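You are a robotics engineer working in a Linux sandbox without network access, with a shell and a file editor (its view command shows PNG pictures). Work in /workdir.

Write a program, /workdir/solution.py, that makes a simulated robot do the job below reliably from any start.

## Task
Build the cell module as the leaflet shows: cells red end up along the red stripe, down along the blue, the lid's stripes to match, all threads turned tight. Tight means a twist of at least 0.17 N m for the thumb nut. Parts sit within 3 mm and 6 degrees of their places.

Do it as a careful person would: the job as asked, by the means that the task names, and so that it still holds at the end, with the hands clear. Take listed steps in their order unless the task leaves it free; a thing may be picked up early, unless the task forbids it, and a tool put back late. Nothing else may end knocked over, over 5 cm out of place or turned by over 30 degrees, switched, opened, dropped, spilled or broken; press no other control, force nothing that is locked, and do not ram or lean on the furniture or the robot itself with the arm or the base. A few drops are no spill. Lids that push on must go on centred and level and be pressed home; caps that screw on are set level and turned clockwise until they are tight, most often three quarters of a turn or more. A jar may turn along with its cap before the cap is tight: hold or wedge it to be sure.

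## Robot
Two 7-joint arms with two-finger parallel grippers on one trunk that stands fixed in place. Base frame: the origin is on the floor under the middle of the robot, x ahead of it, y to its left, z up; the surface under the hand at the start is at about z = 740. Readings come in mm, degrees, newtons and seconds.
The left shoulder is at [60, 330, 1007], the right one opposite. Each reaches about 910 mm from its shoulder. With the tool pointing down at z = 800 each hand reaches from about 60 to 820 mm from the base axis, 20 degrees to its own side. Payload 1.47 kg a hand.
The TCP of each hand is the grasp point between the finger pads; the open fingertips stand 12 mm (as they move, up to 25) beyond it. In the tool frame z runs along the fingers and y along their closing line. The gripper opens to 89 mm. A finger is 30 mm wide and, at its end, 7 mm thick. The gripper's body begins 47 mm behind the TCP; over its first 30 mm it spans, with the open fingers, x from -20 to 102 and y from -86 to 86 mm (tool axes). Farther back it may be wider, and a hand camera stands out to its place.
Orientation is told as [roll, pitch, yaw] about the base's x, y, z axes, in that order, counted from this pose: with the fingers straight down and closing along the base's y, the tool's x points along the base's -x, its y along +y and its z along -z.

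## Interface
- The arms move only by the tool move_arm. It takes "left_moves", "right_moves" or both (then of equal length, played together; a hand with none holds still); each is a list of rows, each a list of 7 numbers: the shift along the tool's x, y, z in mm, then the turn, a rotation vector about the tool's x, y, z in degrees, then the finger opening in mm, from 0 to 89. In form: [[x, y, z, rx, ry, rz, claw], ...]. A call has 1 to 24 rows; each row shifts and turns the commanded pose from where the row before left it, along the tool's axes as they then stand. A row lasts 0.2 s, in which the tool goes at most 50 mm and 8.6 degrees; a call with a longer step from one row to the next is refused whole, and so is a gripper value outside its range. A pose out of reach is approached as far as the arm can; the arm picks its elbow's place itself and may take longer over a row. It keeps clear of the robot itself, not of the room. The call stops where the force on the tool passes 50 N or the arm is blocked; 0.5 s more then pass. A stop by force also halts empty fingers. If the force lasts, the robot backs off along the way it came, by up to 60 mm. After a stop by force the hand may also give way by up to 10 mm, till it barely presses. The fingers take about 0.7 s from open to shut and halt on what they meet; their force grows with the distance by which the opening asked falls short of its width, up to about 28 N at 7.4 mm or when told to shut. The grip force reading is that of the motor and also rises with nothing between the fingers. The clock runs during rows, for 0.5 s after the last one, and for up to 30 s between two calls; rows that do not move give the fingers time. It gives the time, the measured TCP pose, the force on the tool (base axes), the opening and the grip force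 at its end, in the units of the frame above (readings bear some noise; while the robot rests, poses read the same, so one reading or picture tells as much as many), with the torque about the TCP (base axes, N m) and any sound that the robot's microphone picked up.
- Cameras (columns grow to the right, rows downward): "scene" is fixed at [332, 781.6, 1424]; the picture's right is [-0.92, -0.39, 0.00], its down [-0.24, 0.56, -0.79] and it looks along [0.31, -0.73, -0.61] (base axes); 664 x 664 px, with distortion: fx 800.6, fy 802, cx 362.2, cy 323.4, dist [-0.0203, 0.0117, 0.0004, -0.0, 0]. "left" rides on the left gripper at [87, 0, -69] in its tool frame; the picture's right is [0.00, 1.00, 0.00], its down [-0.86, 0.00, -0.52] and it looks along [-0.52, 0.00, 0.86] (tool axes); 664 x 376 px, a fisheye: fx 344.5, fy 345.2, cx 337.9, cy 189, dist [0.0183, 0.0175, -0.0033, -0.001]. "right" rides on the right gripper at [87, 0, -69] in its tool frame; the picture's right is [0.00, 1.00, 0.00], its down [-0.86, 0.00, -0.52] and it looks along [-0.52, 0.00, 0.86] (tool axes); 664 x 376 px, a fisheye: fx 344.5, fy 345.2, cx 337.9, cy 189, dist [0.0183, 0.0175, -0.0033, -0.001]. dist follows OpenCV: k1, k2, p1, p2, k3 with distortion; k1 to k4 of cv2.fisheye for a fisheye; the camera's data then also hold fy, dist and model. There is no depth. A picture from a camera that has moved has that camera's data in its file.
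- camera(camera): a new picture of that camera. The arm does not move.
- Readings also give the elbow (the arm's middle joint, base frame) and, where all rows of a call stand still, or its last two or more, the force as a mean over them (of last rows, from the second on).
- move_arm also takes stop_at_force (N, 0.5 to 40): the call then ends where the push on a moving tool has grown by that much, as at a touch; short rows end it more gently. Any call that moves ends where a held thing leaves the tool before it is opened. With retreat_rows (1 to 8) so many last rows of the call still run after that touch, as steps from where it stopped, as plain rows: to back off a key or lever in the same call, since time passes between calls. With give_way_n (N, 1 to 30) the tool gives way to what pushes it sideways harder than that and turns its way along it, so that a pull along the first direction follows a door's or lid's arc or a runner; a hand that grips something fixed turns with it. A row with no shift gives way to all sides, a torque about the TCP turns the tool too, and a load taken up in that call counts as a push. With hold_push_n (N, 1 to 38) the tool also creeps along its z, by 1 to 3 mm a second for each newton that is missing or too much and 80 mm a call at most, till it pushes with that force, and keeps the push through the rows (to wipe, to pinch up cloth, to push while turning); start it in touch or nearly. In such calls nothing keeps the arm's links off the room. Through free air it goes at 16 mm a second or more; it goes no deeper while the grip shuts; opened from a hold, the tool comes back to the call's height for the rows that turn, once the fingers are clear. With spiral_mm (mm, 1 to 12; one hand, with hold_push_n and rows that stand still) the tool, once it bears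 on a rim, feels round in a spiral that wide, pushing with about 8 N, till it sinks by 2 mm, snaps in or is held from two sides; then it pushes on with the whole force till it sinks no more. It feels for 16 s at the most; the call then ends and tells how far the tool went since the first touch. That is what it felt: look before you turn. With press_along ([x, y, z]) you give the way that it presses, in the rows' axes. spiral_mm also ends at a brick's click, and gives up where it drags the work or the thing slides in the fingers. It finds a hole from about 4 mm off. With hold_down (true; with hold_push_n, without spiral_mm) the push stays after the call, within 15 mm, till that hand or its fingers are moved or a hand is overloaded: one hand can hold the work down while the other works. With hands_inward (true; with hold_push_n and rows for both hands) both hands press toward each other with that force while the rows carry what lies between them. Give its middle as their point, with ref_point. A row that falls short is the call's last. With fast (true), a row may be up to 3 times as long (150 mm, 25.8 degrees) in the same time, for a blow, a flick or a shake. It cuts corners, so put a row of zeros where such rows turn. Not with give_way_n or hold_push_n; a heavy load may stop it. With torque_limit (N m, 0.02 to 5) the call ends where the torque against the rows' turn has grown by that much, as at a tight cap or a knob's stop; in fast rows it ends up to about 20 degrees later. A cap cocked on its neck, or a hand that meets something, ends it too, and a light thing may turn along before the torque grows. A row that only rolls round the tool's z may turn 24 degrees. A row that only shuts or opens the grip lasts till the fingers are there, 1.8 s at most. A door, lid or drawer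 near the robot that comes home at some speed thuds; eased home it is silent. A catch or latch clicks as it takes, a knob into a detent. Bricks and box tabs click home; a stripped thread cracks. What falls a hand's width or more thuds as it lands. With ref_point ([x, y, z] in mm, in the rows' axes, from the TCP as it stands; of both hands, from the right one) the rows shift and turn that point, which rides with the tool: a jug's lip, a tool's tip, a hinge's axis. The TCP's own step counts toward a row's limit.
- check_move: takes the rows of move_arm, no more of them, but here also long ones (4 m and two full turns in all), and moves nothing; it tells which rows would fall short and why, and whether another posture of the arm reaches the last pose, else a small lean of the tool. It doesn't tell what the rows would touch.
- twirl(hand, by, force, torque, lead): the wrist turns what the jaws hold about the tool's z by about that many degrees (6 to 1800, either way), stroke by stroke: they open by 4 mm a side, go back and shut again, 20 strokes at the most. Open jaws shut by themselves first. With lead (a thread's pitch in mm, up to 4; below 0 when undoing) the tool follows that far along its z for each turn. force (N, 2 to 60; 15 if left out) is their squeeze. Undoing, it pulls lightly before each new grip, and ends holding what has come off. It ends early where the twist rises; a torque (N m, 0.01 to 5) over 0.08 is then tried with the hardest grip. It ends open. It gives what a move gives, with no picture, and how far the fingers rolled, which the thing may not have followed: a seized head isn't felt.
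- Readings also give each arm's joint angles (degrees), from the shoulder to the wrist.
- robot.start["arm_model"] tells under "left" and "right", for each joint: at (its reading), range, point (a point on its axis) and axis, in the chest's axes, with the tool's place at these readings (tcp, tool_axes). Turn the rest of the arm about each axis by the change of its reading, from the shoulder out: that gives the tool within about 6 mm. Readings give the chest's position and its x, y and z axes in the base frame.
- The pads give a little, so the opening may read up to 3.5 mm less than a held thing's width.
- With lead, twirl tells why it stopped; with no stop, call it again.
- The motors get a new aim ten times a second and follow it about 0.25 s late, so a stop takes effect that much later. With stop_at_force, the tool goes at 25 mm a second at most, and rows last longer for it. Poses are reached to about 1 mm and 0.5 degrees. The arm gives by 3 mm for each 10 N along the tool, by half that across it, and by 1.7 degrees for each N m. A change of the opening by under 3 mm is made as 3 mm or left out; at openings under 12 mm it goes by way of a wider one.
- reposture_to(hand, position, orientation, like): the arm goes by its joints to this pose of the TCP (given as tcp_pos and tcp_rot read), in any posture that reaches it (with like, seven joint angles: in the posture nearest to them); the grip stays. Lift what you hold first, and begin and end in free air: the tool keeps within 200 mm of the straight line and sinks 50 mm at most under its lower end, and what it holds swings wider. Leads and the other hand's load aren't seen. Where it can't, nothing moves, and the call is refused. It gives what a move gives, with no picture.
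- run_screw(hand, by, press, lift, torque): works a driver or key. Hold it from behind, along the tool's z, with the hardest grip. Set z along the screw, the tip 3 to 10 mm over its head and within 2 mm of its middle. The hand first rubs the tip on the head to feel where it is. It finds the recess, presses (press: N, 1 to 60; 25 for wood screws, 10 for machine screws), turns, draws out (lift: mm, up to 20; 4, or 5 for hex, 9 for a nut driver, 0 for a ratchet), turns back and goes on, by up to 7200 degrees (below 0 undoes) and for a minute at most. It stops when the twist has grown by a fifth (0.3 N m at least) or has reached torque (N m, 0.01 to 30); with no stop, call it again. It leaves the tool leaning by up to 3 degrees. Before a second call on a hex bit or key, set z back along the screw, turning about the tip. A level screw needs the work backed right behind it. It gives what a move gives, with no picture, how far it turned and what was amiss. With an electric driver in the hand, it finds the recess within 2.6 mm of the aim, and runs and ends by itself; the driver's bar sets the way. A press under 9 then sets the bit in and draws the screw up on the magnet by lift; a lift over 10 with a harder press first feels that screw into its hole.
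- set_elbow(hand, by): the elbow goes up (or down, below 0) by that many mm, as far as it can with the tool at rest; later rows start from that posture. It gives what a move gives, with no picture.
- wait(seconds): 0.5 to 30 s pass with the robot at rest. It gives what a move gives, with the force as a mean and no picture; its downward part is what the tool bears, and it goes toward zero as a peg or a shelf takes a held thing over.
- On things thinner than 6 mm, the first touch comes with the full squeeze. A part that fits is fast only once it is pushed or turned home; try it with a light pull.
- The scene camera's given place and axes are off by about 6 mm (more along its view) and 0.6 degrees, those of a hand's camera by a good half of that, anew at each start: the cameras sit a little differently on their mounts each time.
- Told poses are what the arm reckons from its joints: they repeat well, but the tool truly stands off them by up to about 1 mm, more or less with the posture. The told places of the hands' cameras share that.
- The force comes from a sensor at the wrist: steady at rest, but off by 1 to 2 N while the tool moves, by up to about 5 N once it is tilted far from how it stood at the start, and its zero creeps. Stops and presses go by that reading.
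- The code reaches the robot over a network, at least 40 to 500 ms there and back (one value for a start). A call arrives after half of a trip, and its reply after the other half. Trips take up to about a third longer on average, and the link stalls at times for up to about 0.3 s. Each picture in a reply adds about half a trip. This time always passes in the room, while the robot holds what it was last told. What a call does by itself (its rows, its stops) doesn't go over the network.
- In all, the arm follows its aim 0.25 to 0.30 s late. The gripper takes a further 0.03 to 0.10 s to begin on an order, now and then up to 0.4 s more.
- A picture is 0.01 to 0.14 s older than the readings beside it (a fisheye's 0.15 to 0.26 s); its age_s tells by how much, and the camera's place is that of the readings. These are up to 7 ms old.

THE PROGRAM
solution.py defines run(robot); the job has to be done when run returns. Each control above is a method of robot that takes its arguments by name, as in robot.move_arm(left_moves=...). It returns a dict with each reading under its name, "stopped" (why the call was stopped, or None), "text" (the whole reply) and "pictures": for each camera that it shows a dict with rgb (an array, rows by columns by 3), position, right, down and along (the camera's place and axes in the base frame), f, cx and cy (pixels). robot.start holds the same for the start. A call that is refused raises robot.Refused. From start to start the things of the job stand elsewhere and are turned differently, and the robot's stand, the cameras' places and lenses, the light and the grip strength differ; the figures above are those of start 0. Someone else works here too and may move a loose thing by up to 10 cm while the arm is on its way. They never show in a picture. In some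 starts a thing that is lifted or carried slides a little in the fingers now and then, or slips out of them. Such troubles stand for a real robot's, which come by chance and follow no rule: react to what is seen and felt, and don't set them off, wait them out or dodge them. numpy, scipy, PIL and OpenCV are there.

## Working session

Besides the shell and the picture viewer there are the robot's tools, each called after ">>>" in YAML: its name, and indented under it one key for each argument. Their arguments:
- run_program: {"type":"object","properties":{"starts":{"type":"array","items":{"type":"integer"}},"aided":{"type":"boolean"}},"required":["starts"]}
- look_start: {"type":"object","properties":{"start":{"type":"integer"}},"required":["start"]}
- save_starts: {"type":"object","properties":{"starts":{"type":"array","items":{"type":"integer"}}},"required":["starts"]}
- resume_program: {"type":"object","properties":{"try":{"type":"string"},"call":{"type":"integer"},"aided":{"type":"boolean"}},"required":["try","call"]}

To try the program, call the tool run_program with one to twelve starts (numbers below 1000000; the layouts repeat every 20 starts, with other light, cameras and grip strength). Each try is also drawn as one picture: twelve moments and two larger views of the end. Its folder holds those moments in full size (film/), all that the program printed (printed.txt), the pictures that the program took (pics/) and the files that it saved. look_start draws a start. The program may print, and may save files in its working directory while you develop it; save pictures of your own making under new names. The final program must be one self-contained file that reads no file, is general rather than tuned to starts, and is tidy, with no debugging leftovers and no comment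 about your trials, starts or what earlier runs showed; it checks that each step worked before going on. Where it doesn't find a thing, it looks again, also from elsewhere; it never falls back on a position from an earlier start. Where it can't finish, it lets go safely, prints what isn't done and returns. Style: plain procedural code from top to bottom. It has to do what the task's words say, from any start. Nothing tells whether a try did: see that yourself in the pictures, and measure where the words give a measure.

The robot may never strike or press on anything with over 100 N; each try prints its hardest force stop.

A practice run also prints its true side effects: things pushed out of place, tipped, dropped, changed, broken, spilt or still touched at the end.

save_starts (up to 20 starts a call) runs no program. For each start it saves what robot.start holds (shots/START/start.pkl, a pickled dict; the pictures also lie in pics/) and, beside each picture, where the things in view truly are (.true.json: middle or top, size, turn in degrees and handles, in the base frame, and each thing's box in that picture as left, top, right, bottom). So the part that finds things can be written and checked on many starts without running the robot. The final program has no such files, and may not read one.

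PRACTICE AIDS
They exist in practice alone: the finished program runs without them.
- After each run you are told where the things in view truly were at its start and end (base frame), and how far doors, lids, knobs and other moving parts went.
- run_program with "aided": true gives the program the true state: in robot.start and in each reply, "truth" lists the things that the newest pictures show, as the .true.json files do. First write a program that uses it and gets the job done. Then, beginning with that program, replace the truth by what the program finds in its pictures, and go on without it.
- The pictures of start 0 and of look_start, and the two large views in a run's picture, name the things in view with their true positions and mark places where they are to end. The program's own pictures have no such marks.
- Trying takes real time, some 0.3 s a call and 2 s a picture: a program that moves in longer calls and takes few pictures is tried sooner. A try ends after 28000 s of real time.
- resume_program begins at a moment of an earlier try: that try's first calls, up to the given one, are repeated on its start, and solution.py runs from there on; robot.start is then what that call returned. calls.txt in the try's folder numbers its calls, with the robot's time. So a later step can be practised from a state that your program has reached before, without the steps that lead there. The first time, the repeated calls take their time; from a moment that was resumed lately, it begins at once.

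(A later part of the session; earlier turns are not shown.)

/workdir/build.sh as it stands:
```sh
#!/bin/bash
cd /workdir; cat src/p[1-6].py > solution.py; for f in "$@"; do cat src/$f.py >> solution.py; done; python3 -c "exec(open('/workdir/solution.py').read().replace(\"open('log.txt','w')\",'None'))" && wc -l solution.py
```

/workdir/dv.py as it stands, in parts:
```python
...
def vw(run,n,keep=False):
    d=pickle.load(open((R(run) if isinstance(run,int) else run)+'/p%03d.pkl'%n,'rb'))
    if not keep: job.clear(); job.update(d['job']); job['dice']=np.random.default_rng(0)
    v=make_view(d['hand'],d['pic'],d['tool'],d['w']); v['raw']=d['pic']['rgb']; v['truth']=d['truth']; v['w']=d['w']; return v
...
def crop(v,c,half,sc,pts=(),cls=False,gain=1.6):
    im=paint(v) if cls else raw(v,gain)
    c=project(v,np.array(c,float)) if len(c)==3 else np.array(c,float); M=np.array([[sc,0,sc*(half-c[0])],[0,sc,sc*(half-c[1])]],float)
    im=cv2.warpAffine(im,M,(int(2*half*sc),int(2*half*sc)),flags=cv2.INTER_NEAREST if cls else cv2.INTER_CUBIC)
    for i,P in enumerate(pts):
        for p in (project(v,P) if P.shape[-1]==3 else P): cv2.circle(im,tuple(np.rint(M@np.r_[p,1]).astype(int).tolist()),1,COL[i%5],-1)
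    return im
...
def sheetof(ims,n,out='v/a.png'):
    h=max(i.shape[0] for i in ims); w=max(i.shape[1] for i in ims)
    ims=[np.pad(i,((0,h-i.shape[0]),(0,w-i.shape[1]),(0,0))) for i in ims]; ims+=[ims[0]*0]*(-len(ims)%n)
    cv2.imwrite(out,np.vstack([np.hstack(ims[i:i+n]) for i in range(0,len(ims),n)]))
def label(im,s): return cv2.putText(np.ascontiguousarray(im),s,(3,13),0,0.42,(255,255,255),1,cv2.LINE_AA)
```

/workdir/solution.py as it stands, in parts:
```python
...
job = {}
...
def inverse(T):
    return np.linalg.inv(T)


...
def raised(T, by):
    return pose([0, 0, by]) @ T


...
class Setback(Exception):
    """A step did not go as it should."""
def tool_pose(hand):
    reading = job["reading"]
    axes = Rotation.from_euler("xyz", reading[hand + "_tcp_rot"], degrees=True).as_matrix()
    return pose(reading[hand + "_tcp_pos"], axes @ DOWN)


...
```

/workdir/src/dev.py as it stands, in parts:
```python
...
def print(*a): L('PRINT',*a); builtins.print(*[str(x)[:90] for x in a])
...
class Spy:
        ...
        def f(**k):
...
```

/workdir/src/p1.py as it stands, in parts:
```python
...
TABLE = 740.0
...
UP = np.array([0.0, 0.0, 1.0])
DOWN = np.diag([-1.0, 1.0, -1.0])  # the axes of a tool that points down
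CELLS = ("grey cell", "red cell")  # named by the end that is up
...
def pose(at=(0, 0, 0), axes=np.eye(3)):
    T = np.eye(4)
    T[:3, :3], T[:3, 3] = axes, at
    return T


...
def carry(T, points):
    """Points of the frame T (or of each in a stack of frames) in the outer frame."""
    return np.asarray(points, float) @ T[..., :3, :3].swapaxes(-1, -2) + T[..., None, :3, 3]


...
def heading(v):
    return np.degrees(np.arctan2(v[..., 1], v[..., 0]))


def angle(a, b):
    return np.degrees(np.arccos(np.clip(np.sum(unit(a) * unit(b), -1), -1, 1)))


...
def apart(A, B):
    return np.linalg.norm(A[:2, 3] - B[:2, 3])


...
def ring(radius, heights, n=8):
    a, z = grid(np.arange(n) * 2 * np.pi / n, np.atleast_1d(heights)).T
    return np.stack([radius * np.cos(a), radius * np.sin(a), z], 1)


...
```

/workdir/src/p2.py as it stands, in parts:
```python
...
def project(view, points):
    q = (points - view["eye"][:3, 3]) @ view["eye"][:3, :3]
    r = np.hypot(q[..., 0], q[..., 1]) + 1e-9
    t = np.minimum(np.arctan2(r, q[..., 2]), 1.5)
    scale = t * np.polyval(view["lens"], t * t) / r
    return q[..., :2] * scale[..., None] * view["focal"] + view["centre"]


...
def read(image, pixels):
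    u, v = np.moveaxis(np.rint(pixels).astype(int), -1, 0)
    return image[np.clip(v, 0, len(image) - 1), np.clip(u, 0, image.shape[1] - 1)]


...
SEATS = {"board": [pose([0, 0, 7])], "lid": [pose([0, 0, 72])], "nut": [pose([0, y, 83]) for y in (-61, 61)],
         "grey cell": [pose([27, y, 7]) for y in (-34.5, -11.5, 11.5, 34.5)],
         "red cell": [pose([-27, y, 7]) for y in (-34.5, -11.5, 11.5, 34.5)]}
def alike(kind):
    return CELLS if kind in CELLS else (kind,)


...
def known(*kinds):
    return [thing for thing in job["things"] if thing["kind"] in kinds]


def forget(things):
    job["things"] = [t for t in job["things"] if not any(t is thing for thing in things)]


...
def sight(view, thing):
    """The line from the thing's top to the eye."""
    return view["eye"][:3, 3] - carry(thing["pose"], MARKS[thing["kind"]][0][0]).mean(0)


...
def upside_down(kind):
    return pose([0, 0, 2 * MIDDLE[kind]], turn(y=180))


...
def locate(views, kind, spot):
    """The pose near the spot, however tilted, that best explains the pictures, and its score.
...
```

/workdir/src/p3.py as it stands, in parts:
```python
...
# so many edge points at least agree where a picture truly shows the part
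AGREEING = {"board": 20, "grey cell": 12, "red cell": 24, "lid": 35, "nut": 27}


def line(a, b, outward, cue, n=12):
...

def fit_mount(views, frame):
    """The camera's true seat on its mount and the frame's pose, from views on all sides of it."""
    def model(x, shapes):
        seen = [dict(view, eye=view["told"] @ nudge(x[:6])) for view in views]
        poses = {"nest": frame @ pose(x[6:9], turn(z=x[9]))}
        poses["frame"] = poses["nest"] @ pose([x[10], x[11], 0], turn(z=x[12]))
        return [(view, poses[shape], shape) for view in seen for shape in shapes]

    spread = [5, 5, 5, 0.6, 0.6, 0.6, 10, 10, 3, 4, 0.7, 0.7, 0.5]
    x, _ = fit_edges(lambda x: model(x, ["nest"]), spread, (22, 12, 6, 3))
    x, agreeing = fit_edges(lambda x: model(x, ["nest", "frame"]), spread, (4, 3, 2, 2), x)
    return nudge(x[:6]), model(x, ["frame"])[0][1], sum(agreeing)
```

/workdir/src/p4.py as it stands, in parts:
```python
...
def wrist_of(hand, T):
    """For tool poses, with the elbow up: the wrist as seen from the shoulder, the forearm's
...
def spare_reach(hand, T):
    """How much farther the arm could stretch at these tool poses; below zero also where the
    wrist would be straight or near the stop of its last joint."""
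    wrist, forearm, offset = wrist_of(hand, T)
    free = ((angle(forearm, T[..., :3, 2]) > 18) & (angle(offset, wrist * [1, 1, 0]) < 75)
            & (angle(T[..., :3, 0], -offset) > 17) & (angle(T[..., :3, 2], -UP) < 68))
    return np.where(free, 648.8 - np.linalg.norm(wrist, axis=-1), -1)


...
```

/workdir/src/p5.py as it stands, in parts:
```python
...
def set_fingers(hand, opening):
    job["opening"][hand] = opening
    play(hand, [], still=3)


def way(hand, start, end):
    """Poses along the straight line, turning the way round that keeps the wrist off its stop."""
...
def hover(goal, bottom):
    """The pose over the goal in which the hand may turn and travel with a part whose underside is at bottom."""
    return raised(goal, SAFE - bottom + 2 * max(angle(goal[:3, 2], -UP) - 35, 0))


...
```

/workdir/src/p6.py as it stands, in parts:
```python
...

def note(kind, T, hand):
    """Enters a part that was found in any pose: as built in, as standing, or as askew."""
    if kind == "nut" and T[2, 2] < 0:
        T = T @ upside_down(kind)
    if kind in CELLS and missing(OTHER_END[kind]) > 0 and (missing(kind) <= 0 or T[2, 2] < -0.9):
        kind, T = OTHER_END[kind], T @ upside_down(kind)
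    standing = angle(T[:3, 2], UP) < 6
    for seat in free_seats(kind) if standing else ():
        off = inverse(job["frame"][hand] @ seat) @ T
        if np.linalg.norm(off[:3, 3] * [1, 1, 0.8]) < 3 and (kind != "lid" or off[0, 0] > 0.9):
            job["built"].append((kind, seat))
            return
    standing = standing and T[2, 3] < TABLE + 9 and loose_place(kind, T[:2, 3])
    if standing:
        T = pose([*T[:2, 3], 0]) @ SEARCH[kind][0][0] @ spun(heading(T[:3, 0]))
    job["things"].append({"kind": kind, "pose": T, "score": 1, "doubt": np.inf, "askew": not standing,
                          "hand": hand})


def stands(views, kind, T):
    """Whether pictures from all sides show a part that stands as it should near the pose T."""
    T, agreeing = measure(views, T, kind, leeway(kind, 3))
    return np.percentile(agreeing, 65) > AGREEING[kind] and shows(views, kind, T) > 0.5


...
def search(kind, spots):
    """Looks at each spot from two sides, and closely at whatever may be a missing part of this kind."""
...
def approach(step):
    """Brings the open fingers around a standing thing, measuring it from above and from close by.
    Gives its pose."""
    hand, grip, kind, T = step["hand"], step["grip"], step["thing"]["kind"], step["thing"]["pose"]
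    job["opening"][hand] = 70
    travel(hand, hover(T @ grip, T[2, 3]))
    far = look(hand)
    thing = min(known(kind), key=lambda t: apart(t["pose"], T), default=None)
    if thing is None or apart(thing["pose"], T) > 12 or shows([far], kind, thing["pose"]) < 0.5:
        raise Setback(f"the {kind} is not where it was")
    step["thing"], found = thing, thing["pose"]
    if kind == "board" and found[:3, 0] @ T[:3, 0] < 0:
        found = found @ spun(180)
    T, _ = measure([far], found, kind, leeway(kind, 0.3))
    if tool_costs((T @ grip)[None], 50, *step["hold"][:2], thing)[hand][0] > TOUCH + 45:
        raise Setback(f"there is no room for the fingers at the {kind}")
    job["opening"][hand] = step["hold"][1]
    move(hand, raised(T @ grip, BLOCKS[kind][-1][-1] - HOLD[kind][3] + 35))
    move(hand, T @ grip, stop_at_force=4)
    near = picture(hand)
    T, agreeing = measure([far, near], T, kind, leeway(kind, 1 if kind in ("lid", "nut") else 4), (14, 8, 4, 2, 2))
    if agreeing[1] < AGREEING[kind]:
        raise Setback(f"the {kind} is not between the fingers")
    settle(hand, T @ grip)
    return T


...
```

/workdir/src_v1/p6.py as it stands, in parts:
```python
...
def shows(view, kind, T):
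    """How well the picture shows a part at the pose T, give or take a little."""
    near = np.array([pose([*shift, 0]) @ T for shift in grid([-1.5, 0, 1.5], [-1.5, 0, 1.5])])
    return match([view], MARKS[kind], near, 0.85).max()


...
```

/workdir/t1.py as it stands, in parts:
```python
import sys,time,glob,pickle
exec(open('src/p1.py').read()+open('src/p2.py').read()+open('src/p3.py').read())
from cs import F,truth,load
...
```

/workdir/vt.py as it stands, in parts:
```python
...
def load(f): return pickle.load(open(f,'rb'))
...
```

```bash
cd /workdir && grep -v "    move\|    repo\|shows\|look p\|MOUNT\|strays\|SEARCH" runs/017_start133/log.txt | cut -c1-160 | head -120
```

```text
   70 #31 KNOWN {'board': '1', 'grey cell': '4', 'red cell': '4', 'lid': '1', 'nut': '2'} [('leaflet', [844.0, 24.0, -4.0]), ('board rest', [613.0, -180.0, 26.0
   70 #31 TAKE lid  right [ 756.9 -202.8  740. ] tilt 10 cost 28 (16, 34, 26)
   87 #36   measure p13 lid [ 758.  -200.7  740.3   -0.    -0.     3.5] [164] err [-0.   1.3 -0.2] tilt 0
   92 #39   measure p14 lid [ 758.  -200.7  740.8    0.    -0.     3.6] [164, 92] err [0.  1.3 0.3] tilt 0
  100 #45   measure p15 lid [648.6  31.7 870.3  -0.2   0.2  -0.5] [76] err [-0.4  1.7  1.8] tilt 0
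  109 #50   LETGO short 1.6
  114 #54 INSPECT nut [443.4 -84.8 740. ]
  138 #67   measure p22 nut [444.5 -86.  739.6   0.   -0.    0. ] [45, 44, 43, 44, 52, 42] err [-0.5  1.   0.1] tilt 0
  138 #67   STANDS True
  138 #67   inspected {'nut': '2'} built 10
  138 #67   plan aside nut [444.8 -86.2 753. ] cost 82 2.4s
  138 #67 TAKE nut ASKEW right [444.8 -86.2 753. ] tilt 25 cost 82 (24, 36, 36)
  157 #77 PUT [436.8  25.6 751.8] part tilt 90
  173 #82   LETGO short -0.6
  182 #87 INSPECT nut [439.5  23.5 740. ]
  202 #99   measure p29 nut [440.8  24.5 740.1  -0.   -0.   -0. ] [27, 9, 12, 16, 6, 17] err [-0.2  3.5 -5.4] tilt 90
  202 #99   STANDS False
  202 #99   LOCATE p29 6 nut [439.7  23.  752.3] tilt 91 yaw 118 score 0.90 err [-1.3  2.   0.3] tilt 90 0.3s
  202 #99   inspected {'nut': '2*'} built 10
  202 #99   plan aside nut [436.7  28.7 752.2] cost 29 1.3s
  202 #99 TAKE nut ASKEW right [436.7  28.7 752.2] tilt 64 cost 29 (24, 36, 36)
  224 #109 PUT [ 480.  -100.   739.8] part tilt 0
  235 #113   LETGO short 0.6
  248 #119 INSPECT nut [479.  -98.5 740. ]
  268 #131   measure p36 nut [479.4 -98.6 738.2   0.    0.    0. ] [27, 47, 30, 31, 51, 26] err [-0.6  1.4 -1.3] tilt 180
  268 #131   STANDS True
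  268 #131   inspected {'nut': '2'} built 10
  268 #131 TAKE nut  right [476.9 -98.2 740. ] tilt 0 cost 11 (24, 40, 32)
  277 #134   measure p37 nut [478.9 -98.8 740.   -0.   -0.    0. ] [33] err [-1.1  1.2  0.5] tilt 180
  281 #137   measure p38 nut [478.9 -98.4 738.8  -0.   -0.    0. ] [36, 28] err [-1.1  1.6 -0.7] tilt 180
  290 #143   measure p39 nut [649.2 -29.4 871.8   0.1   0.   -0.3] [11] err [-0.8  2.6  0.3] tilt 180
  290 #143   SLID
  290 #143 PRINT setback: the nut has slid in the fingers
  290 #143 RECOVER
  293 #145 PUT [460.  -80.  739.8] part tilt 0
  295 #146 PRINT setback: stopped in row 7 (right hand): the held thing left the tool; the commanded pose is now the measured one
  295 #146 RECOVER
  302 #151 INSPECT nut [508.5 -66.5 740. ]
  323 #163   measure p46 nut [508.7 -65.6 737.8   0.    0.    0. ] [27, 48, 31, 30, 53, 33] err [-0.3  1.4 -1.7] tilt 180
  323 #163   STANDS True
  323 #163   inspected {'nut': '2'} built 10
  323 #163 TAKE nut  right [ 529.8 -223.7  740. ] tilt 0 cost 11 (24, 40, 32)
  327 #165   measure p47 nut [ 530.9 -224.   740.    -0.     0.    -0. ] [43] err [-0.1  2.   0.5] tilt 0
  332 #168   measure p48 nut [ 531.2 -223.3  741.8   -0.    -0.     0. ] [44, 33] err [0.2 2.7 2.3] tilt 0
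  340 #174   measure p49 nut [648.  -28.9 869.   -0.    0.3  -0.3] [32] err [0.  2.1 1.5] tilt 1
  346 #177   LETGO short 2.0
  352 #183   measure p51 nut [649.6 -28.8 824.4  -0.    0.   -0.3] [43] err [-0.4  2.2  0.9] tilt 0
  419 #186     twir r 0 {'by': 1800} [649.7 -30.9 848.9] yaw 70 tilt 0.8 w 36.0 F [-0.3  0.3 -0.4] j3 -9  1070.0
  480 #188     twir r 0 {'by': 1800} [648.5 -30.7 847.4] yaw 40 tilt 0.6 w 36.8 F [-0.3  0.3 -0.4] j3 -20  930.0
  516 #191     twir r 0 {'by': 1800} [649.3 -29.3 846.3] yaw -159 tilt 0.2 w 36.8 F [-0.2  0.2 -0.6] j3 8 the twist at the wrist rose to the 182.0
  518 #192 TAKE nut  left [509.6 -63.8 740. ] tilt 0 cost 13 (24, 40, 32)
  529 #196   measure p52 nut [509.9 -67.3 740.   -0.    0.    0. ] [35] err [ 0.9 -0.3  0.5] tilt 180
  534 #199   measure p53 nut [509.7 -67.3 740.5  -0.   -0.   -0. ] [35, 22] err [ 0.7 -0.3  1. ] tilt 180
  534 #199 PRINT setback: the nut is not between the fingers
  534 #199 RECOVER
  540 #203 INSPECT nut [509.  -67.5 740. ]
  560 #215   measure p60 nut [510.1 -66.8 738.3   0.   -0.    0. ] [30, 46, 32, 30, 41, 30] err [ 1.1  0.2 -1.2] tilt 180
  560 #215   STANDS True
  560 #215   inspected {'nut': '1'} built 11
  560 #215 TAKE nut  left [509.8 -63.5 740. ] tilt 0 cost 11 (24, 40, 32)
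  563 #217   measure p61 nut [509.7 -65.6 740.    0.    0.    0. ] [34] err [0.7 1.4 0.5] tilt 180
  567 #220   measure p62 nut [510.1 -66.1 738.2   0.   -0.   -0. ] [30, 30] err [ 1.1  0.9 -1.3] tilt 180
  574 #225   measure p63 nut [650.7  93.1 869.5  -0.    0.1  -0.2] [18] err [ 0.7  1.1 -1. ] tilt 180
  574 #225   SLID
  574 #225 PRINT setback: the nut has slid in the fingers
  574 #225 RECOVER
  578 #227 PUT [460.  -80.  738.7] part tilt 0
  586 #231   LETGO short -0.6
  599 #237 INSPECT nut [460.  -81.5 740. ]
  620 #249   measure p70 nut [461.  -81.2 737.3   0.   -0.   -0. ] [33, 45, 25, 28, 40, 29] 
  620 #249   STANDS True
  620 #249   inspected {'nut': '1'} built 11
  620 #249 TAKE nut  left [461.2 -78.3 740. ] tilt 0 cost 11 (24, 40, 32)
  625 #251   measure p71 nut [461.3 -81.8 740.   -0.   -0.    0. ] [31] 
  630 #254   measure p72 nut [461.1 -81.9 740.6  -0.   -0.    0. ] [35, 27] 
  637 #259   measure p73 nut [650.7  91.9 869.2   0.1  -0.1   0. ] [22] err [ 0.6 -0.1  1.7] tilt 180
  644 #263   LETGO short -3.9
  650 #269   measure p75 nut [650.5  91.6 822.1   0.    0.   -0.1] [10] err [ 0.5 -0.4  4.6] tilt 180
  650 #269 PRINT setback: the nut is not on its stud
  650 #269 RECOVER
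  655 #273 INSPECT nut [652.1 131.2 755. ]
  675 #285   LOCATE p82 6 nut [650.6  92.1 822.9] tilt 1 yaw -35 score 0.86 err [ 0.6  0.1 -1.1] tilt 180 0.4s
  675 #285   inspected {'nut': '1*'} built 11
  675 #285   plan aside nut [650.5  92.1 816.4] cost 22 0.7s
  675 #285 TAKE nut ASKEW left [650.5  92.1 816.4] tilt 4 cost 22 (24, 40, 32)
  696 #294 PUT [460.  -80.  738.7] part tilt 0
  707 #298   LETGO short 0.2
  719 #304 INSPECT nut [459.5 -81.  740. ]
  740 #316   measure p89 nut [460.9 -79.9 737.1   0.    0.   -0. ] [25, 46, 26, 29, 44, 30] 
  740 #316   STANDS True
  740 #316   inspected {'nut': '1'} built 11
  740 #316 TAKE nut  left [461.5 -77.  740. ] tilt 0 cost 11 (24, 40, 32)
  745 #318   measure p90 nut [460.9 -80.6 740.   -0.   -0.    0. ] [38] 
  750 #321   measure p91 nut [460.6 -80.9 740.8  -0.   -0.    0. ] [31, 27] 
  757 #326   measure p92 nut [650.3  90.8 869.8   0.    0.1  -0.1] [15] err [ 0.3 -1.2  0.3] tilt 180
  757 #326   SLID
  757 #326 PRINT setback: the nut has slid in the fingers
  757 #326 RECOVER
  760 #328 PUT [460.  -80.  738.7] part tilt 0
  772 #332   LETGO short 1.9
  784 #338 INSPECT nut [459.5 -81.8 740. ]
  805 #350   measure p99 nut [461.6 -80.9 737.4   0.   -0.   -0. ] [32, 44, 26, 26, 37, 31] 
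  805 #350   STANDS True
  805 #350   inspected {'nut': '1'} built 11
  805 #350 TAKE nut  left [462.4 -77.5 740. ] tilt 0 cost 13 (24, 40, 32)
  808 #352   measure p100 nut [462.  -80.6 740.    0.   -0.   -0. ] [38] 
  812 #355   measure p101 nut [462.  -81.3 738.5   0.   -0.   -0. ] [32, 18] 
  812 #355 PRINT setback: the nut is not between the fingers
  812 #355 RECOVER
  822 #359 INSPECT nut [461.  -81.8 740. ]
  842 #371   measure p108 nut [461.7 -80.9 737.   -0.    0.   -0. ] [29, 45, 27, 30, 47, 29] 
  842 #371   STANDS True
  842 #371   inspected {'nut': '1'} built 11
  842 #371 TAKE nut  left [462.  -77.5 740. ] tilt 0 cost 13 (24, 40, 32)
  850 #374   measure p109 nut [460.9 -81.2 740.   -0.    0.    0. ] [41] 
  855 #377   measure p110 nut [460.7 -81.2 740.7  -0.    0.    0. ] [36, 23] 
  855 #377 PRINT setback: the nut is not between the fingers
  855 #377 RECOVER
  860 #381 INSPECT nut [460.2 -81.8 740. ]
  881 #393   measure p117 nut [461.5 -80.9 736.9   0.    0.   -0. ] [28, 41, 28, 34, 47, 30] 
```

```bash
cd /workdir && sed -n '/LETGO/,$p' runs/017_start158/log.txt | cut -c1-160 | head -40
```

```text
   98 #47   LETGO short 1.3
   99 #48     move r 3  [549.1 -70.6 846.3] yaw -90 tilt 5.2 w 26.4 F [-0.2 -0.1  0.3] j3 16  
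  101 #49     move r 1 {'stop_a': 6} [549.3 -70.8 876.3] yaw -90 tilt 5.2 w 26.4 F [-0.2  0.   0.3] j3 17  
  102 #50     move r 3  [548.9 -71.1 904.4] yaw -90 tilt 5.2 w 60.4 F [0.  0.1 0.4] j3 17  
  102 #51   look p16 {'nut': '1'}
  102 #51   shows p16 lid [549.  -70.  812.1] 1.00
  102 #51 INSPECT nut [ 298. -302.  740.]
  108 #52     move r 24  [ 314.  -299.2  886.7] yaw 90 tilt 9.2 w 88.8 F [-0.1 -0.2  0.1] j3 13  
  109 #53     move r 7  [ 265.3 -345.8  883.4] yaw 52 tilt 9.8 w 88.8 F [-0.2 -0.1  0.1] j3 12  
  112 #55     move r 12  [ 294.4 -278.9  891.7] yaw 96 tilt 19.8 w 88.8 F [ 0.3 -0.6  0.3] j3 40  
  116 #57     move r 12  [ 342.  -337.3  882.7] yaw 142 tilt 10.1 w 88.8 F [-0.3 -0.1 -0.3] j3 5  
  119 #59     move r 15  [ 332.7 -258.4  882.3] yaw -128 tilt 9.7 w 88.8 F [ 0.  -0.7  0. ] j3 7  
  122 #61     move r 12  [ 300.5 -324.6  891.3] yaw -83 tilt 19.8 w 88.8 F [-0.3  0.  -0.2] j3 -30  
  125 #63     move r 12  [ 254.6 -268.   882.5] yaw -38 tilt 10.1 w 88.8 F [ 0.5 -0.1  0.2] j3 -3  
  125 #64   measure p22 nut [ 300.1 -301.9  739.8    0.    -0.     0. ] [50, 48, 44, 44, 54, 43] err [-0.9  0.1  0.3] tilt 0
  125 #64   shows p22 nut [ 300.1 -301.9  739.8] 1.00
  125 #64   STANDS True
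  125 #64   LOCATE p22 6 nut [ 300.1 -302.1  746.6] tilt 2 yaw 52 score 0.54 err [-0.9 -0.1  0.6] tilt 0 0.3s
  125 #64   inspected {'nut': '1'} built 10
  125 #64   plan aside nut [ 299.8 -302.5  753. ] cost 78 2.5s
  125 #64 TAKE nut ASKEW right [ 299.8 -302.5  753. ] tilt 25 cost 78 (24, 36, 36)
  134 #65     move r 24  [ 279.6 -298.   879. ] yaw 151 tilt 16.2 w 35.6 F [0.  0.1 0.4] j3 12  
  137 #66     move r 15  [ 292.4 -314.8  877.1] yaw 60 tilt 24.9 w 35.6 F [-0.1  0.4 -0.2] j3 19  
  139 #67     move r 3  [ 293.1 -313.7  838.8] yaw 60 tilt 24.9 w 35.6 F [-0.1  0.3 -0.2] j3 29  
  140 #68     move r 3 {'stop_a': 4} [ 293.  -313.7  837.5] yaw 60 tilt 24.9 w 35.6 F [-0.1  0.4  0. ] j3 29  
  140 #68 PRINT setback: the right hand fell short
  140 #68 RECOVER
  141 #69     move r 1 {'stop_a': 15} [ 293.2 -314.3  867.1] yaw 60 tilt 24.9 w 35.6 F [ 0.   0.3 -0.1] j3 26  
  142 #70     move r 3  [ 292.8 -313.7  888. ] yaw 60 tilt 24.9 w 35.6 F [0.  0.3 0. ] j3 23  
  142 #70 Traceback (most recent call last):
  File "solution.py", line 1500, in run
    try: _run(Spy(robot))
         ~~~~^^^^^^^^^^^^
  File "solution.py", line 1429, in run
    next_step()
    ~~~~~~~~~^^
  File "solution.py", line 1409, in next_step
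    bring_one(undone()[0])
    ~~~~~~~~~^^^^^^^^^^^^^
  File "solution.py", line 1527, in bring_one
```

```bash
cd /workdir && ls runs/017_start158 | head -30; sed -n '66,70p' runs/017_start158/calls.txt | cut -c1-900
```

```text
calls.txt
film
film.png
log.txt
p001.pkl
p002.pkl
p003.pkl
p004.pkl
p005.pkl
p006.pkl
p007.pkl
p008.pkl
p009.pkl
p010.pkl
p011.pkl
p012.pkl
p013.pkl
p014.pkl
p015.pkl
p016.pkl
p017.pkl
p018.pkl
p019.pkl
p020.pkl
p021.pkl
p022.pkl
pics
printed.txt
solution.py
66 137.3 s move_arm
67 138.7 s move_arm
68 139.5 s move_arm
69 141.3 s move_arm
70 142.5 s move_arm
```

```bash
cd /workdir && cat > c1.py <<'E'
exec(open('dv.py').read())
ims=[]
for n in list(range(31,40))+[52,53,63]:
    v=vw('runs/017_start133',n)
    t=[t for t in v['truth'] if t['name']=='thumb nut' and t['tilt']>170]
    c=t[0]['centre']
    d=np.linalg.norm(v['eye'][:3,3]-c); h=int(22*345/d)
    ims.append(label(crop(v,c,h,130/h),str(n)))
sheetof(ims,4)
E
python3 c1.py
```

```text
(no output)
```

View /workdir/v/a.png

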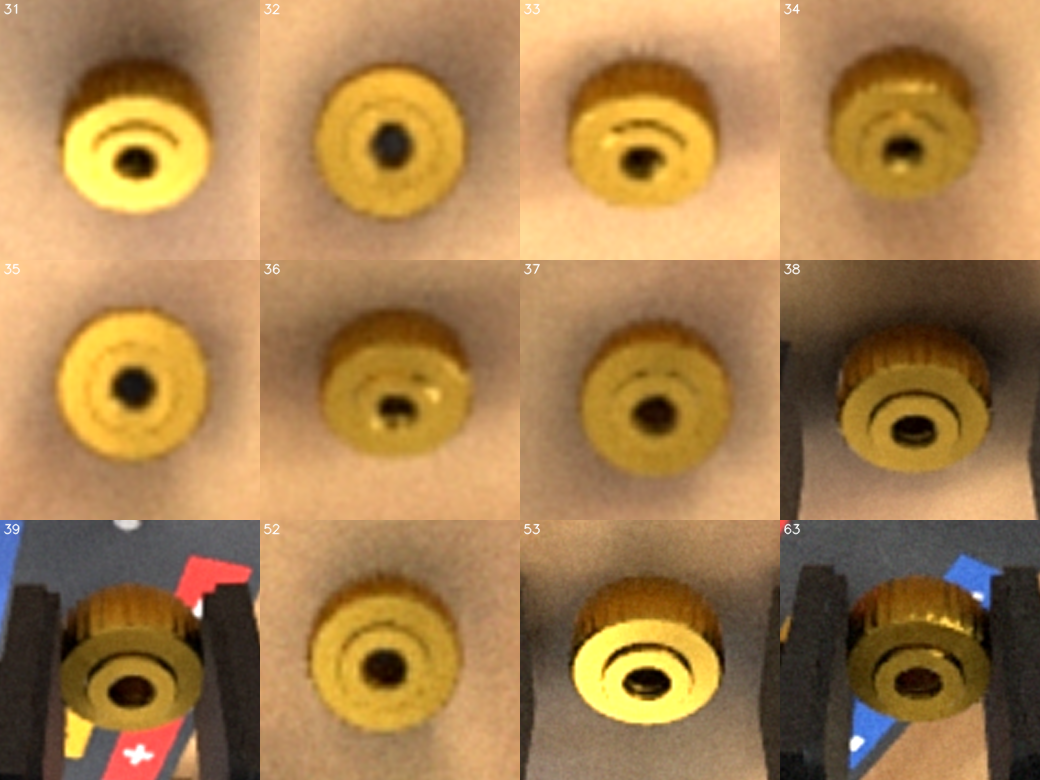

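```bash
cd /workdir && cat > c4.py <<'E'
exec(open('dv.py').read())
import re
def relief(view,T):
    spokes=np.stack([ring(r,13,24) for r in np.arange(5,9.6,0.5)])
    p=project(view,carry(T,spokes))
    shade=np.log(map_coordinates(view['rgb'][...,1],[p[...,1],p[...,0]],order=1,mode='nearest'))
    return np.percentile(np.ptp(shade,axis=0),80)
up=[];dn=[]
for run in sorted(glob.glob('runs/01[2-7]_*')):
    for l in open(run+'/log.txt'):
        m=re.search(r'measure p(\d+) nut \[(.*?)\] \[(\d+), (\d+)\].*tilt (\d+)',l)
        if m:
            x=np.array(m[2].split(),float); v=vw(run,int(m[1])); T=pose(x[:3])
            (up if int(m[5])<10 else dn).append('%.2f(%s,%s)'%(relief(v,T),m[4],m[5]))
print(up);print(dn)
for run,s,spot in [('014_start133',24,(437,17)),('014_start133',38,(437,17)),('014_start133',45,(437,17)),('014_start133',55,(437,17)),('014_start133',65,(437,17)),('016_start133',24,(438,21)),('016_start133',31,(477,-97)),('017_start133',24,(440,22))]:
    vs=[vw('runs/'+run,n) for n in range(s,s+6)]
    spot=np.r_[spot,752.]
    forget([t for t in known('nut') if apart(t['pose'],pose(spot))<30])
    T,sc=locate(vs,'nut',spot)
    for F in (T,T@upside_down('nut')):
        print(run,s,'yaw %.0f'%heading(F[:3,2]),['%.2f/%.0f'%(relief(v,F),angle(sight(v,{'kind':'nut','pose':F}),F[:3,2])) for v in vs if angle(sight(v,{'kind':'nut','pose':F}),F[:3,2])<75])
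E
python3 c4.py
```

```text
['0.10(42,0)', '0.08(41,0)', '0.12(38,0)', '0.15(34,0)', '0.09(41,0)', '0.21(43,0)', '0.06(36,0)', '0.11(41,0)', '0.07(38,0)', '0.04(41,0)', '0.10(39,0)', '0.09(42,0)', '0.11(45,0)', '0.10(37,0)', '0.09(37,0)', '0.08(38,0)', '0.05(42,0)', '0.11(39,0)', '0.10(39,0)', '0.11(42,0)', '0.12(39,0)', '0.06(33,0)']
['1.86(20,90)', '0.90(17,90)', '1.17(18,90)', '0.85(24,90)', '0.21(30,90)', '1.03(28,180)', '1.24(22,180)', '1.01(30,180)', '1.03(24,180)', '0.89(19,180)', '1.17(32,180)']
014_start133 24 yaw 118 ['0.19/58', '0.30/74']
014_start133 24 yaw -62 ['0.34/57', '0.55/73']
014_start133 38 yaw -61 ['0.33/55']
014_start133 38 yaw 119 ['0.19/57']
014_start133 45 yaw -63 ['0.35/57']
014_start133 45 yaw 117 ['0.22/54']
014_start133 55 yaw -62 ['0.32/55']
014_start133 55 yaw 118 ['0.26/56']
014_start133 65 yaw 119 ['0.20/56']
014_start133 65 yaw -61 ['0.30/56']
016_start133 24 yaw -63 ['0.39/57', '0.53/74']
016_start133 24 yaw 117 ['0.24/57', '0.38/74']
016_start133 31 yaw 31 ['0.26/64', '0.23/63']
016_start133 31 yaw -149 ['0.40/65', '0.35/66']
017_start133 24 yaw 117 ['0.15/57', '0.31/73']
017_start133 24 yaw -63 ['0.41/57', '0.45/74']
```

```bash
cd /workdir && cat > c4.py <<'E'
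exec(open('dv.py').read())
import re
def relief(view,T,pc=85):
    spokes=np.stack([ring(r,13,24) for r in np.arange(5.5,9.1,0.5)])
    p=project(view,carry(T,spokes))
    shade=np.log(map_coordinates(view['rgb'][...,1],[p[...,1],p[...,0]],order=1,mode='nearest'))
    return np.percentile(np.ptp(shade,axis=0),pc)
for run in sorted(glob.glob('runs/01[2-7]_*')):
    for l in open(run+'/log.txt'):
        m=re.search(r'measure p(\d+) nut \[(.*?)\] \[(\d+), (\d+), .*\](.*tilt (\d+))?',l)
        if m:
            x=np.array(m[2].split(),float); vs=[vw(run,n) for n in range(int(m[1])-5,int(m[1])+1)]; T=pose(x[:3])
            print(run,m[1],l.split('tilt')[-1].strip()[:4] if 'tilt' in l else '?',x[2],['%.2f'%relief(v,T) for v in vs])
E
python3 c4.py
```

```text
runs/014_start133 22 0 740.7 ['0.05', '0.06', '0.04', '0.03', '0.05', '0.03']
runs/014_start133 29 90 740.6 ['0.78', '0.57', '0.65', '0.44', '0.47', '0.42']
runs/014_start133 43 90 739.8 ['0.49', '0.54', '0.64', '0.73', '0.51', '0.59']
runs/014_start133 50 90 740.1 ['0.57', '0.44', '0.61', '0.47', '0.43', '0.49']
runs/014_start133 60 90 740.1 ['0.49', '0.61', '0.61', '0.63', '0.49', '0.64']
runs/014_start133 70 90 739.5 ['0.48', '0.45', '0.60', '0.47', '0.50', '0.58']
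runs/015_start133 22 0 740.5 ['0.06', '0.05', '0.04', '0.03', '0.05', '0.04']
runs/015_start133 29 0 740.8 ['0.05', '0.05', '0.04', '0.04', '0.04', '0.03']
runs/016_start133 22 0 740.3 ['0.04', '0.04', '0.04', '0.03', '0.04', '0.05']
runs/016_start133 29 90 740.2 ['0.50', '0.54', '0.47', '0.63', '0.59', '0.54']
runs/016_start133 36 90 740.5 ['0.37', '0.57', '0.53', '0.59', '0.70', '0.33']
runs/016_start133 44 0 740.4 ['0.07', '0.04', '0.05', '0.04', '0.04', '0.04']
runs/017_start133 22 0 739.6 ['0.08', '0.04', '0.04', '0.03', '0.04', '0.03']
runs/017_start133 29 90 740.1 ['0.57', '0.48', '0.57', '0.57', '0.49', '0.57']
runs/017_start133 36 180 738.2 ['0.37', '0.12', '0.36', '0.16', '0.13', '0.17']
runs/017_start133 46 180 737.8 ['0.44', '0.14', '0.38', '0.19', '0.12', '0.20']
runs/017_start133 60 180 738.3 ['0.30', '0.13', '0.37', '0.31', '0.31', '0.27']
runs/017_start133 70 ? 737.3 ['0.21', '0.12', '0.35', '0.34', '0.26', '0.32']
runs/017_start133 89 ? 737.1 ['0.23', '0.14', '0.37', '0.44', '0.29', '0.27']
runs/017_start133 99 ? 737.4 ['0.24', '0.16', '0.35', '0.41', '0.23', '0.30']
runs/017_start133 108 ? 737.0 ['0.23', '0.13', '0.35', '0.41', '0.28', '0.35']
runs/017_start133 117 ? 736.9 ['0.32', '0.13', '0.46', '0.44', '0.24', '0.31']
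runs/017_start133 126 ? 737.0 ['0.28', '0.15', '0.36', '0.39', '0.40', '0.28']
runs/017_start133 136 ? 738.5 ['0.31', '0.15', '0.25', '0.29', '0.28', '0.26']
runs/017_start133 145 ? 738.7 ['0.29', '0.14', '0.20', '0.33', '0.26', '0.24']
runs/017_start133 154 ? 737.9 ['0.33', '0.14', '0.22', '0.34', '0.22', '0.31']
runs/017_start133 163 ? 737.4 ['0.37', '0.12', '0.40', '0.43', '0.28', '0.30']
runs/017_start133 172 ? 737.1 ['0.35', '0.15', '0.35', '0.43', '0.28', '0.35']
runs/017_start133 181 ? 737.5 ['0.35', '0.13', '0.39', '0.38', '0.32', '0.29']
runs/017_start133 190 180 737.4 ['0.37', '0.13', '0.28', '0.43', '0.17', '0.23']
runs/017_start133 199 180 737.4 ['0.32', '0.13', '0.35', '0.43', '0.21', '0.31']
runs/017_start133 208 180 737.3 ['0.33', '0.14', '0.36', '0.45', '0.22', '0.19']
runs/017_start158 22 0 739.8 ['0.04', '0.05', '0.07', '0.03', '0.06', '0.04']
```

```bash
cd /workdir && python3 - <<'E'
p='src/p3.py'; s=open(p).read()
s=s.replace('''def fit_mount(views, frame):''','''def relief(views, T):
    """How uneven the top face of a nut at T looks. Its true top is flat, its underside has a boss."""
    spokes = carry(T, [ring(radius, 13, 24) for radius in np.arange(5.8, 9.1, 0.4)])
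    shades = [np.log(read(view["rgb"][..., 1], project(view, spokes))) for view in views
              if angle(view["eye"][:3, 3] - T[:3, 3], T[:3, 2]) < 72]
    return np.mean([np.percentile(np.ptp(shade, axis=0), 85) for shade in shades] or [SMOOTH])


def fit_mount(views, frame):''')
s=s.replace('''"lid": 35, "nut": 27}
''','''"lid": 35, "nut": 27}
SMOOTH = 0.14  # the most relief that a nut's top shows from afar
''')
open(p,'w').write(s)
E
cat > c4.py <<'E'
exec(open('dv.py').read())
import re
far=[];near=[]
for run in sorted(glob.glob('runs/01[2-7]_*')):
    for l in open(run+'/log.txt'):
        m=re.search(r'measure p(\d+) nut \[(.*?)\] \[(\d+)(, \d+)?\].*tilt (\d+)',l)
        if m:
            x=np.array(m[2].split(),float); T=pose(x[:3])
            if x[2]<750: (near if m[4] else far).append('%s:%.2f(%s)'%(run[-3:],relief([vw(run,int(m[1]))],T),m[5]))
print(far);print(near)
for run,s,spot in [('014_start133',17,(445,-87)),('016_start133',39,(447,-186)),('017_start158',17,(300,-302)),('017_start133',31,(479,-98)),('017_start133',41,(509,-66)),('017_start133',65,(461,-81)),('017_start133',77,(650,92)),('014_start133',24,(437,17)),('014_start133',55,(437,17)),('016_start133',31,(477,-97)),('017_start133',24,(440,22))]:
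    vs=[vw('runs/'+run,n) for n in range(s,s+6)]
    spot=np.r_[spot,752.]
    forget([t for t in known('nut') if apart(t['pose'],pose(spot))<30])
    T,sc=locate(vs,'nut',spot)
    print(run,s,'%.2f'%sc,['tilt %.0f yaw %.0f %.2f'%(angle(F[:3,2],UP),heading(F[:3,2]),relief(vs,F)) for F in (T,T@upside_down('nut'))])
E
python3 c4.py
```

```text
['120:0.03(0)', '120:0.03(0)', '122:0.16(0)', '122:0.12(0)', '121:0.02(0)', '121:0.04(0)', '133:0.04(0)', '133:0.15(0)', '144:0.06(0)', '144:0.05(0)', '144:0.61(90)', '152:0.06(0)', '152:0.04(0)', '157:0.03(0)', '157:0.11(0)', '158:0.05(0)', '158:0.07(0)', '133:0.03(0)', '133:0.55(90)', '133:0.55(90)', '133:0.40(90)', '133:0.65(90)', '133:0.04(0)', '133:0.13(0)', '133:0.04(0)', '133:0.10(0)', '133:0.17(180)', '133:0.06(0)', '133:0.30(180)', '133:0.28(180)', '133:0.31(180)', '133:0.21(180)', '133:0.31(180)']
['120:0.09(0)', '120:0.08(0)', '122:0.12(0)', '122:0.14(0)', '121:0.05(0)', '121:0.18(0)', '133:0.04(0)', '133:0.07(0)', '144:0.07(0)', '144:0.03(0)', '144:1.88(90)', '152:0.07(0)', '152:0.07(0)', '157:0.08(0)', '157:0.10(0)', '158:0.08(0)', '158:0.07(0)', '133:0.04(0)', '133:0.74(90)', '133:0.95(90)', '133:0.90(90)', '133:0.15(90)', '133:0.08(0)', '133:0.08(0)', '133:0.08(0)', '133:0.09(0)', '133:0.82(180)', '133:0.05(0)', '133:1.42(180)', '133:0.81(180)', '133:1.25(180)', '133:1.18(180)', '133:1.02(180)']
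014_start133 17 0.93 ['tilt 3 yaw 51 0.05', 'tilt 177 yaw -129 0.14']
016_start133 39 0.91 ['tilt 2 yaw 92 0.04', 'tilt 178 yaw -88 0.14']
017_start158 17 0.90 ['tilt 3 yaw -154 0.05', 'tilt 177 yaw 26 0.14']
017_start133 31 0.90 ['tilt 179 yaw -117 0.14', 'tilt 1 yaw 63 0.20']
017_start133 41 0.92 ['tilt 178 yaw -35 0.14', 'tilt 2 yaw 145 0.22']
017_start133 65 0.92 ['tilt 180 yaw 19 0.14', 'tilt 0 yaw -161 0.27']
017_start133 77 0.86 ['tilt 176 yaw 133 0.14', 'tilt 4 yaw -47 0.55']
014_start133 24 0.88 ['tilt 91 yaw 118 0.17', 'tilt 89 yaw -62 0.41']
014_start133 55 0.89 ['tilt 90 yaw -62 0.30', 'tilt 90 yaw 118 0.17']
016_start133 31 0.86 ['tilt 89 yaw 31 0.17', 'tilt 91 yaw -149 0.32']
017_start133 24 0.90 ['tilt 90 yaw 117 0.15', 'tilt 90 yaw -63 0.38']
```

```bash
cd /workdir && python3 - <<'E'
p='src/p3.py'; s=open(p).read()
s=s.replace('SMOOTH = 0.14','SMOOTH = 0.13')
open(p,'w').write(s)
p='src/p6.py'; s=open(p).read()
s=s.replace('''    if kind == "nut" and T[2, 2] < 0:
        T = T @ upside_down(kind)
''','')
s=s.replace('''    return np.percentile(agreeing, 65) > AGREEING[kind] and shows(views, kind, T) > 0.5
''','''    return (np.percentile(agreeing, 65) > AGREEING[kind] and shows(views, kind, T) > 0.5
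            and (kind != "nut" or relief(views, T) < SMOOTH))
''')
s=s.replace('''            break
        note(kind, T, hand)
''','''            break
        if kind == "nut" and relief(views, T) > relief(views, T @ upside_down(kind)):
            T = T @ upside_down(kind)
        note(kind, T, hand)
''')
s=s.replace('''    if agreeing[1] < AGREEING[kind]:
        raise Setback(f"the {kind} is not between the fingers")
''','''    if agreeing[1] < AGREEING[kind] or kind == "nut" and relief([near], T) > 3 * SMOOTH:
        raise Setback(f"the {kind} does not stand between the fingers as it should")
''')
open(p,'w').write(s)
E
cat src/p[1-5].py > solution.py; cat >> solution.py <<'E'
def run(robot):
    job.update(robot=robot,reading=robot.start,opening={'right':36})
    print(robot.start['right_joint angles'])
    here=tool_pose('right'); step=inverse(here)@raised(here,-35)
    row=[*map(float,step[:3,3]),0,0,0,36]
    print(robot.check_move(right_moves=[row])['text'])
    r=robot.move_arm(right_moves=[row,[0]*6+[36],[0]*6+[36]],stop_at_force=4); print(r['text'][:700])
    r=robot.move_arm(right_moves=[row,[0]*6+[36],[0]*6+[36]]); print(r['text'][:700])
    print([ (j['range']) for j in robot.start['arm_model']['right']['joints']] if 'arm_model' in robot.start and 'joints' in robot.start['arm_model']['right'] else '')
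E
```

```text
(no output)
```

>>> resume_program:
  try: "017_start158"
  call: 67

```text
start 158: the program ran to its end; ended at 140 s after 3 calls; force stops 0; side effects: none; picture: runs/018_start158/film.png
truly, at the start (base frame, mm): battery cell middle [464.0, 204.0, 772.0], turned 13.0 degrees; battery cell middle [510.0, 168.0, 778.0], turned -69.0 degrees; battery cell middle [525.0, 131.0, 778.0], turned -69.0 degrees; battery cell middle [374.0, -180.0, 772.0], turned 16.0 degrees; battery cell middle [544.0, 225.0, 778.0], turned -69.0 degrees; battery cell middle [702.0, 185.0, 772.0], turned 29.0 degrees; battery cell middle [573.0, 150.0, 778.0], turned -69.0 degrees; battery cell middle [697.0, 33.0, 772.0], turned 44.0 degrees; protection board middle [461.0, -224.0, 766.0], turned -71.0 degrees; contact lid middle [652.0, -283.0, 752.0], turned -85.0 degrees; thumb nut middle [492.0, -464.0, 746.0], turned -62.0 degrees; thumb nut middle [301.0, -302.0, 746.0], turned -24.0 degrees; board rest middle [461.0, -224.0, 748.0], turned -71.0 degrees; cell block middle [542.0, 159.0, 751.0], turned -69.0 degrees; cell frame middle [550.0, -70.0, 788.0], turned -90.0 degrees
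truly, at the end (base frame, mm): battery cell middle [464.0, 204.0, 772.0], turned 13.0 degrees; battery cell middle [510.0, 168.0, 778.0], turned -69.0 degrees; battery cell middle [525.0, 131.0, 778.0], turned -69.0 degrees; battery cell middle [374.0, -180.0, 772.0], turned 16.0 degrees; battery cell middle [544.0, 225.0, 778.0], turned -69.0 degrees; battery cell middle [702.0, 185.0, 772.0], turned 29.0 degrees; battery cell middle [573.0, 150.0, 778.0], turned -69.0 degrees; battery cell middle [697.0, 33.0, 772.0], turned 44.0 degrees; protection board middle [461.0, -224.0, 766.0], turned -71.0 degrees; contact lid middle [549.0, -70.0, 824.0], turned -90.0 degrees; thumb nut middle [492.0, -464.0, 746.0], turned -62.0 degrees; thumb nut middle [301.0, -302.0, 746.0], turned -24.0 degrees; board rest middle [461.0, -224.0, 748.0], turned -71.0 degrees; cell frame middle [550.0, -70.0, 788.0], turned -90.0 degrees; cell block middle [542.0, 159.0, 751.0], turned -69.0 degrees
[-38.0, -50.7, 29.3, 177.6, 57.4, 59.4, 67.1]
right hand would fall short: row 1 (row 1: the arm would meet the robot's body; short by 33.0 mm and 0.0 degrees; another posture of the arm reaches the last pose)
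time: 139.6
left_tcp_pos: [360.1, 450.0, 1040.1]
left_tcp_rot: [0.1, 0.1, -89.8]
left_ft_force: [0.2, 0.3, 0.2]
left_wrist_torque: [-0.03, 0.04, 0.0]
left_gripper_width: 88.8
left_finger_force: 0.0
left_joint angles: [-22.2, -30.7, 0.3, 133.2, 0.1, 77.3, 68.2]
left_elbow: [-36.0, 289.9, 1286.0]
right_tcp_pos: [293.3, -313.7, 837.2]
right_tcp_rot: [0.1, -24.9, 59.9]
right_ft_force: [-0.1, 0.3, -0.2]
right_wrist_torque: [-0.03, -0.03, -0.01]
right_gripper_width: 35.6
right_finger_force: 0.0
right_joint angles: [-38.0, -50.2, 29.4, 177.6, 57.7, 59.0, 66.8]
right_elbow: [-79.2, -189.0, 1230.1]
right hand out of reach, approached as far as the arm can: row 1 (row 1: the arm would meet the robot's
time: 140.3
left_tcp_pos: [360.2, 450.0, 1040.1]
left_tcp_rot: [0.1, 0.1, -89.8]
left_ft_force: [0.2, 0.4, 0.3]
left_wrist_torque: [-0.05, 0.04, 0.0]
left_gripper_width: 88.8
left_finger_force: 0.0
left_joint angles: [-22.2, -30.7, 0.3, 133.2, 0.1, 77.3, 68.2]
left_elbow: [-36.0, 289.9, 1286.0]
right_tcp_pos: [293.3, -313.8, 837.2]
right_tcp_rot: [0.1, -24.9, 59.9]
right_ft_force: [-0.1, 0.4, -0.1]
right_wrist_torque: [-0.05, -0.04, -0.02]
right_gripper_width: 35.6
right_finger_force: 0.0
right_joint angles: [-38.0, -50.3, 29.4, 177.6, 57.7, 59.0, 66.8]
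right_elbow: [-79.1, -189.0, 1228.9]
right hand out of reach, approached as far as the arm can: row 1 (row 1: the arm would meet the robot's
```

```bash
cd /workdir && cat > c5.py <<'E'
exec(open('dv.py').read())
T=pose([293.3,-313.7,837.2],Rotation.from_euler('xyz',[0.1,-24.9,59.9],degrees=True).as_matrix()@DOWN)
print(wrist_of('right',T)[0],np.linalg.norm(wrist_of('right',T)[0]))
rows=[]
for run in sorted(glob.glob('runs/01[2-7]_*')):
    for f in sorted(glob.glob(run+'/p*.pkl')):
        d=pickle.load(open(f,'rb')); w=wrist_of(d['hand'],d['tool'])[0]
        rows.append((np.linalg.norm(w),w,d['tool'][:3,3],f))
rows.sort(key=lambda r:r[0])
for r in rows[:10]: print('%.0f'%r[0],*r[1:])
E
python3 c5.py
```

```text
[120.2 -29.1  57.9] 136.56034816297566
156 [ 94.8  50.9 113.4] [ 254.6 -268.   882.5] runs/017_start158/p022.pkl
159 [106.4 -27.4 114.7] [ 265.3 -345.8  883.4] runs/017_start158/p017.pkl
165 [164.1  19.5   8.1] [ 299.6 -301.5  768.3] runs/013_start158/p053.pkl
204 [166.5  21.1 116. ] [ 301.2 -299.9  876. ] runs/013_start158/p052.pkl
211 [167.8  60.8 113. ] [ 310.6 -210.2  882.6] runs/013_start144/p032.pkl
212 [121.7 131.6 113. ] [ 267.7 -145.4  882.3] runs/013_start144/p037.pkl
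217 [183.1  23.7 113.2] [342.  339.6 882.1] runs/012_start120/p037.pkl
217 [174.2 -61.7 113.6] [334.5 261.2 882.8] runs/012_start120/p032.pkl
229 [165.3  89.1 130.6] [ 294.4 -278.9  891.7] runs/017_start158/p018.pkl
229 [182.1 -47.8 130.2] [ 300.5 -324.6  891.3] runs/017_start158/p021.pkl
```

```bash
cd /workdir && python3 - <<'E'
p='src/p4.py'; s=open(p).read()
s=s.replace('''    """How much farther the arm could stretch at these tool poses; below zero also where the
    wrist would be straight or near the stop of its last joint."""
    wrist, forearm, offset = wrist_of(hand, T)
    free = ((angle(forearm, T[..., :3, 2]) > 18) & (angle(offset, wrist * [1, 1, 0]) < 75)
            & (angle(T[..., :3, 0], -offset) > 17) & (angle(T[..., :3, 2], -UP) < 68))
    return np.where(free, 648.8 - np.linalg.norm(wrist, axis=-1), -1)
''','''    """How much farther the arm could stretch at these tool poses; below zero also where it would
    be folded up, or the wrist straight or near the stop of its last joint."""
    wrist, forearm, offset = wrist_of(hand, T)
    span = np.linalg.norm(wrist, axis=-1)
    free = ((span > 148) & (angle(forearm, T[..., :3, 2]) > 18) & (angle(offset, wrist * [1, 1, 0]) < 75)
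            & (angle(T[..., :3, 0], -offset) > 17) & (angle(T[..., :3, 2], -UP) < 68))
    return np.where(free, 648.8 - span, -1)
''')
open(p,'w').write(s)
E
cat > src/drop.py <<'E'


# harness: let one kind of part fall on its way, and stop once that kind is built in
_gtk=get_to_know
def get_to_know():
    _gtk()
    D['dice']=np.random.default_rng(int(abs(job['frame']['left'][:2,3]).sum()*1000))
    if DROP in('lid','nut'):
        keep=known('board',*CELLS)
        job['fixtures']+=[(t['kind'],t['pose']) for t in keep]; forget(keep)
        job['built']=[(k,s) for k in ('board',*CELLS) for s in SEATS[k]]
_bi=build_in
def build_in(step,seat):
    kind,hand=step['thing']['kind'],step['hand']
    if kind in alike(DROP) and D.get('drops',0)<DROPS and (kind not in CELLS or D['dice'].random()<0.5):
        D['drops']=D.get('drops',0)+1
        job['aim']=job['frame'][hand]@seat@step['spin']@inverse(step['held'])
        ps=way(hand,tool_pose(hand),hover(job['aim'],TABLE+seat[2,3]-(22 if kind in('lid','nut') else 0)))
        k=int(len(ps)*D['dice'].uniform(*WHEN)); rows=[];here=tool_pose(hand)
        for i,T in enumerate(ps[:k+3]):
            st,here=inverse(here)@T,T
            rows.append([*map(float,st[:3,3]),*map(float,Rotation.from_matrix(st[:3,:3]).as_rotvec(degrees=True)),0. if i<k-2 else step['hold'][0]+10.])
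        for i in range(0,len(rows),24): job['reading']=job['robot'].move_arm(**{hand+'_moves':rows[i:i+24]})
        set_fingers(hand,step['hold'][0]+10.); set_fingers(hand,0)
        raise Setback('dropped by the harness')
    _bi(step,seat)
_und=undone
def undone():
    u=[k for k in _und() if k!='tightening']
    return u if any(k in alike(DROP) for k in u) else []
loose_nuts=lambda:[]
E
cat > mk.sh <<'E'
#!/bin/bash
# mk.sh kind drops lo hi
cd /workdir; echo "DROP='$1'; DROPS=$2; WHEN=($3,$4)" > src/conf.py; ./build.sh dev conf drop
E
chmod +x mk.sh; ./mk.sh board 1 0.2 1.0
```

```text
1545 solution.py
```

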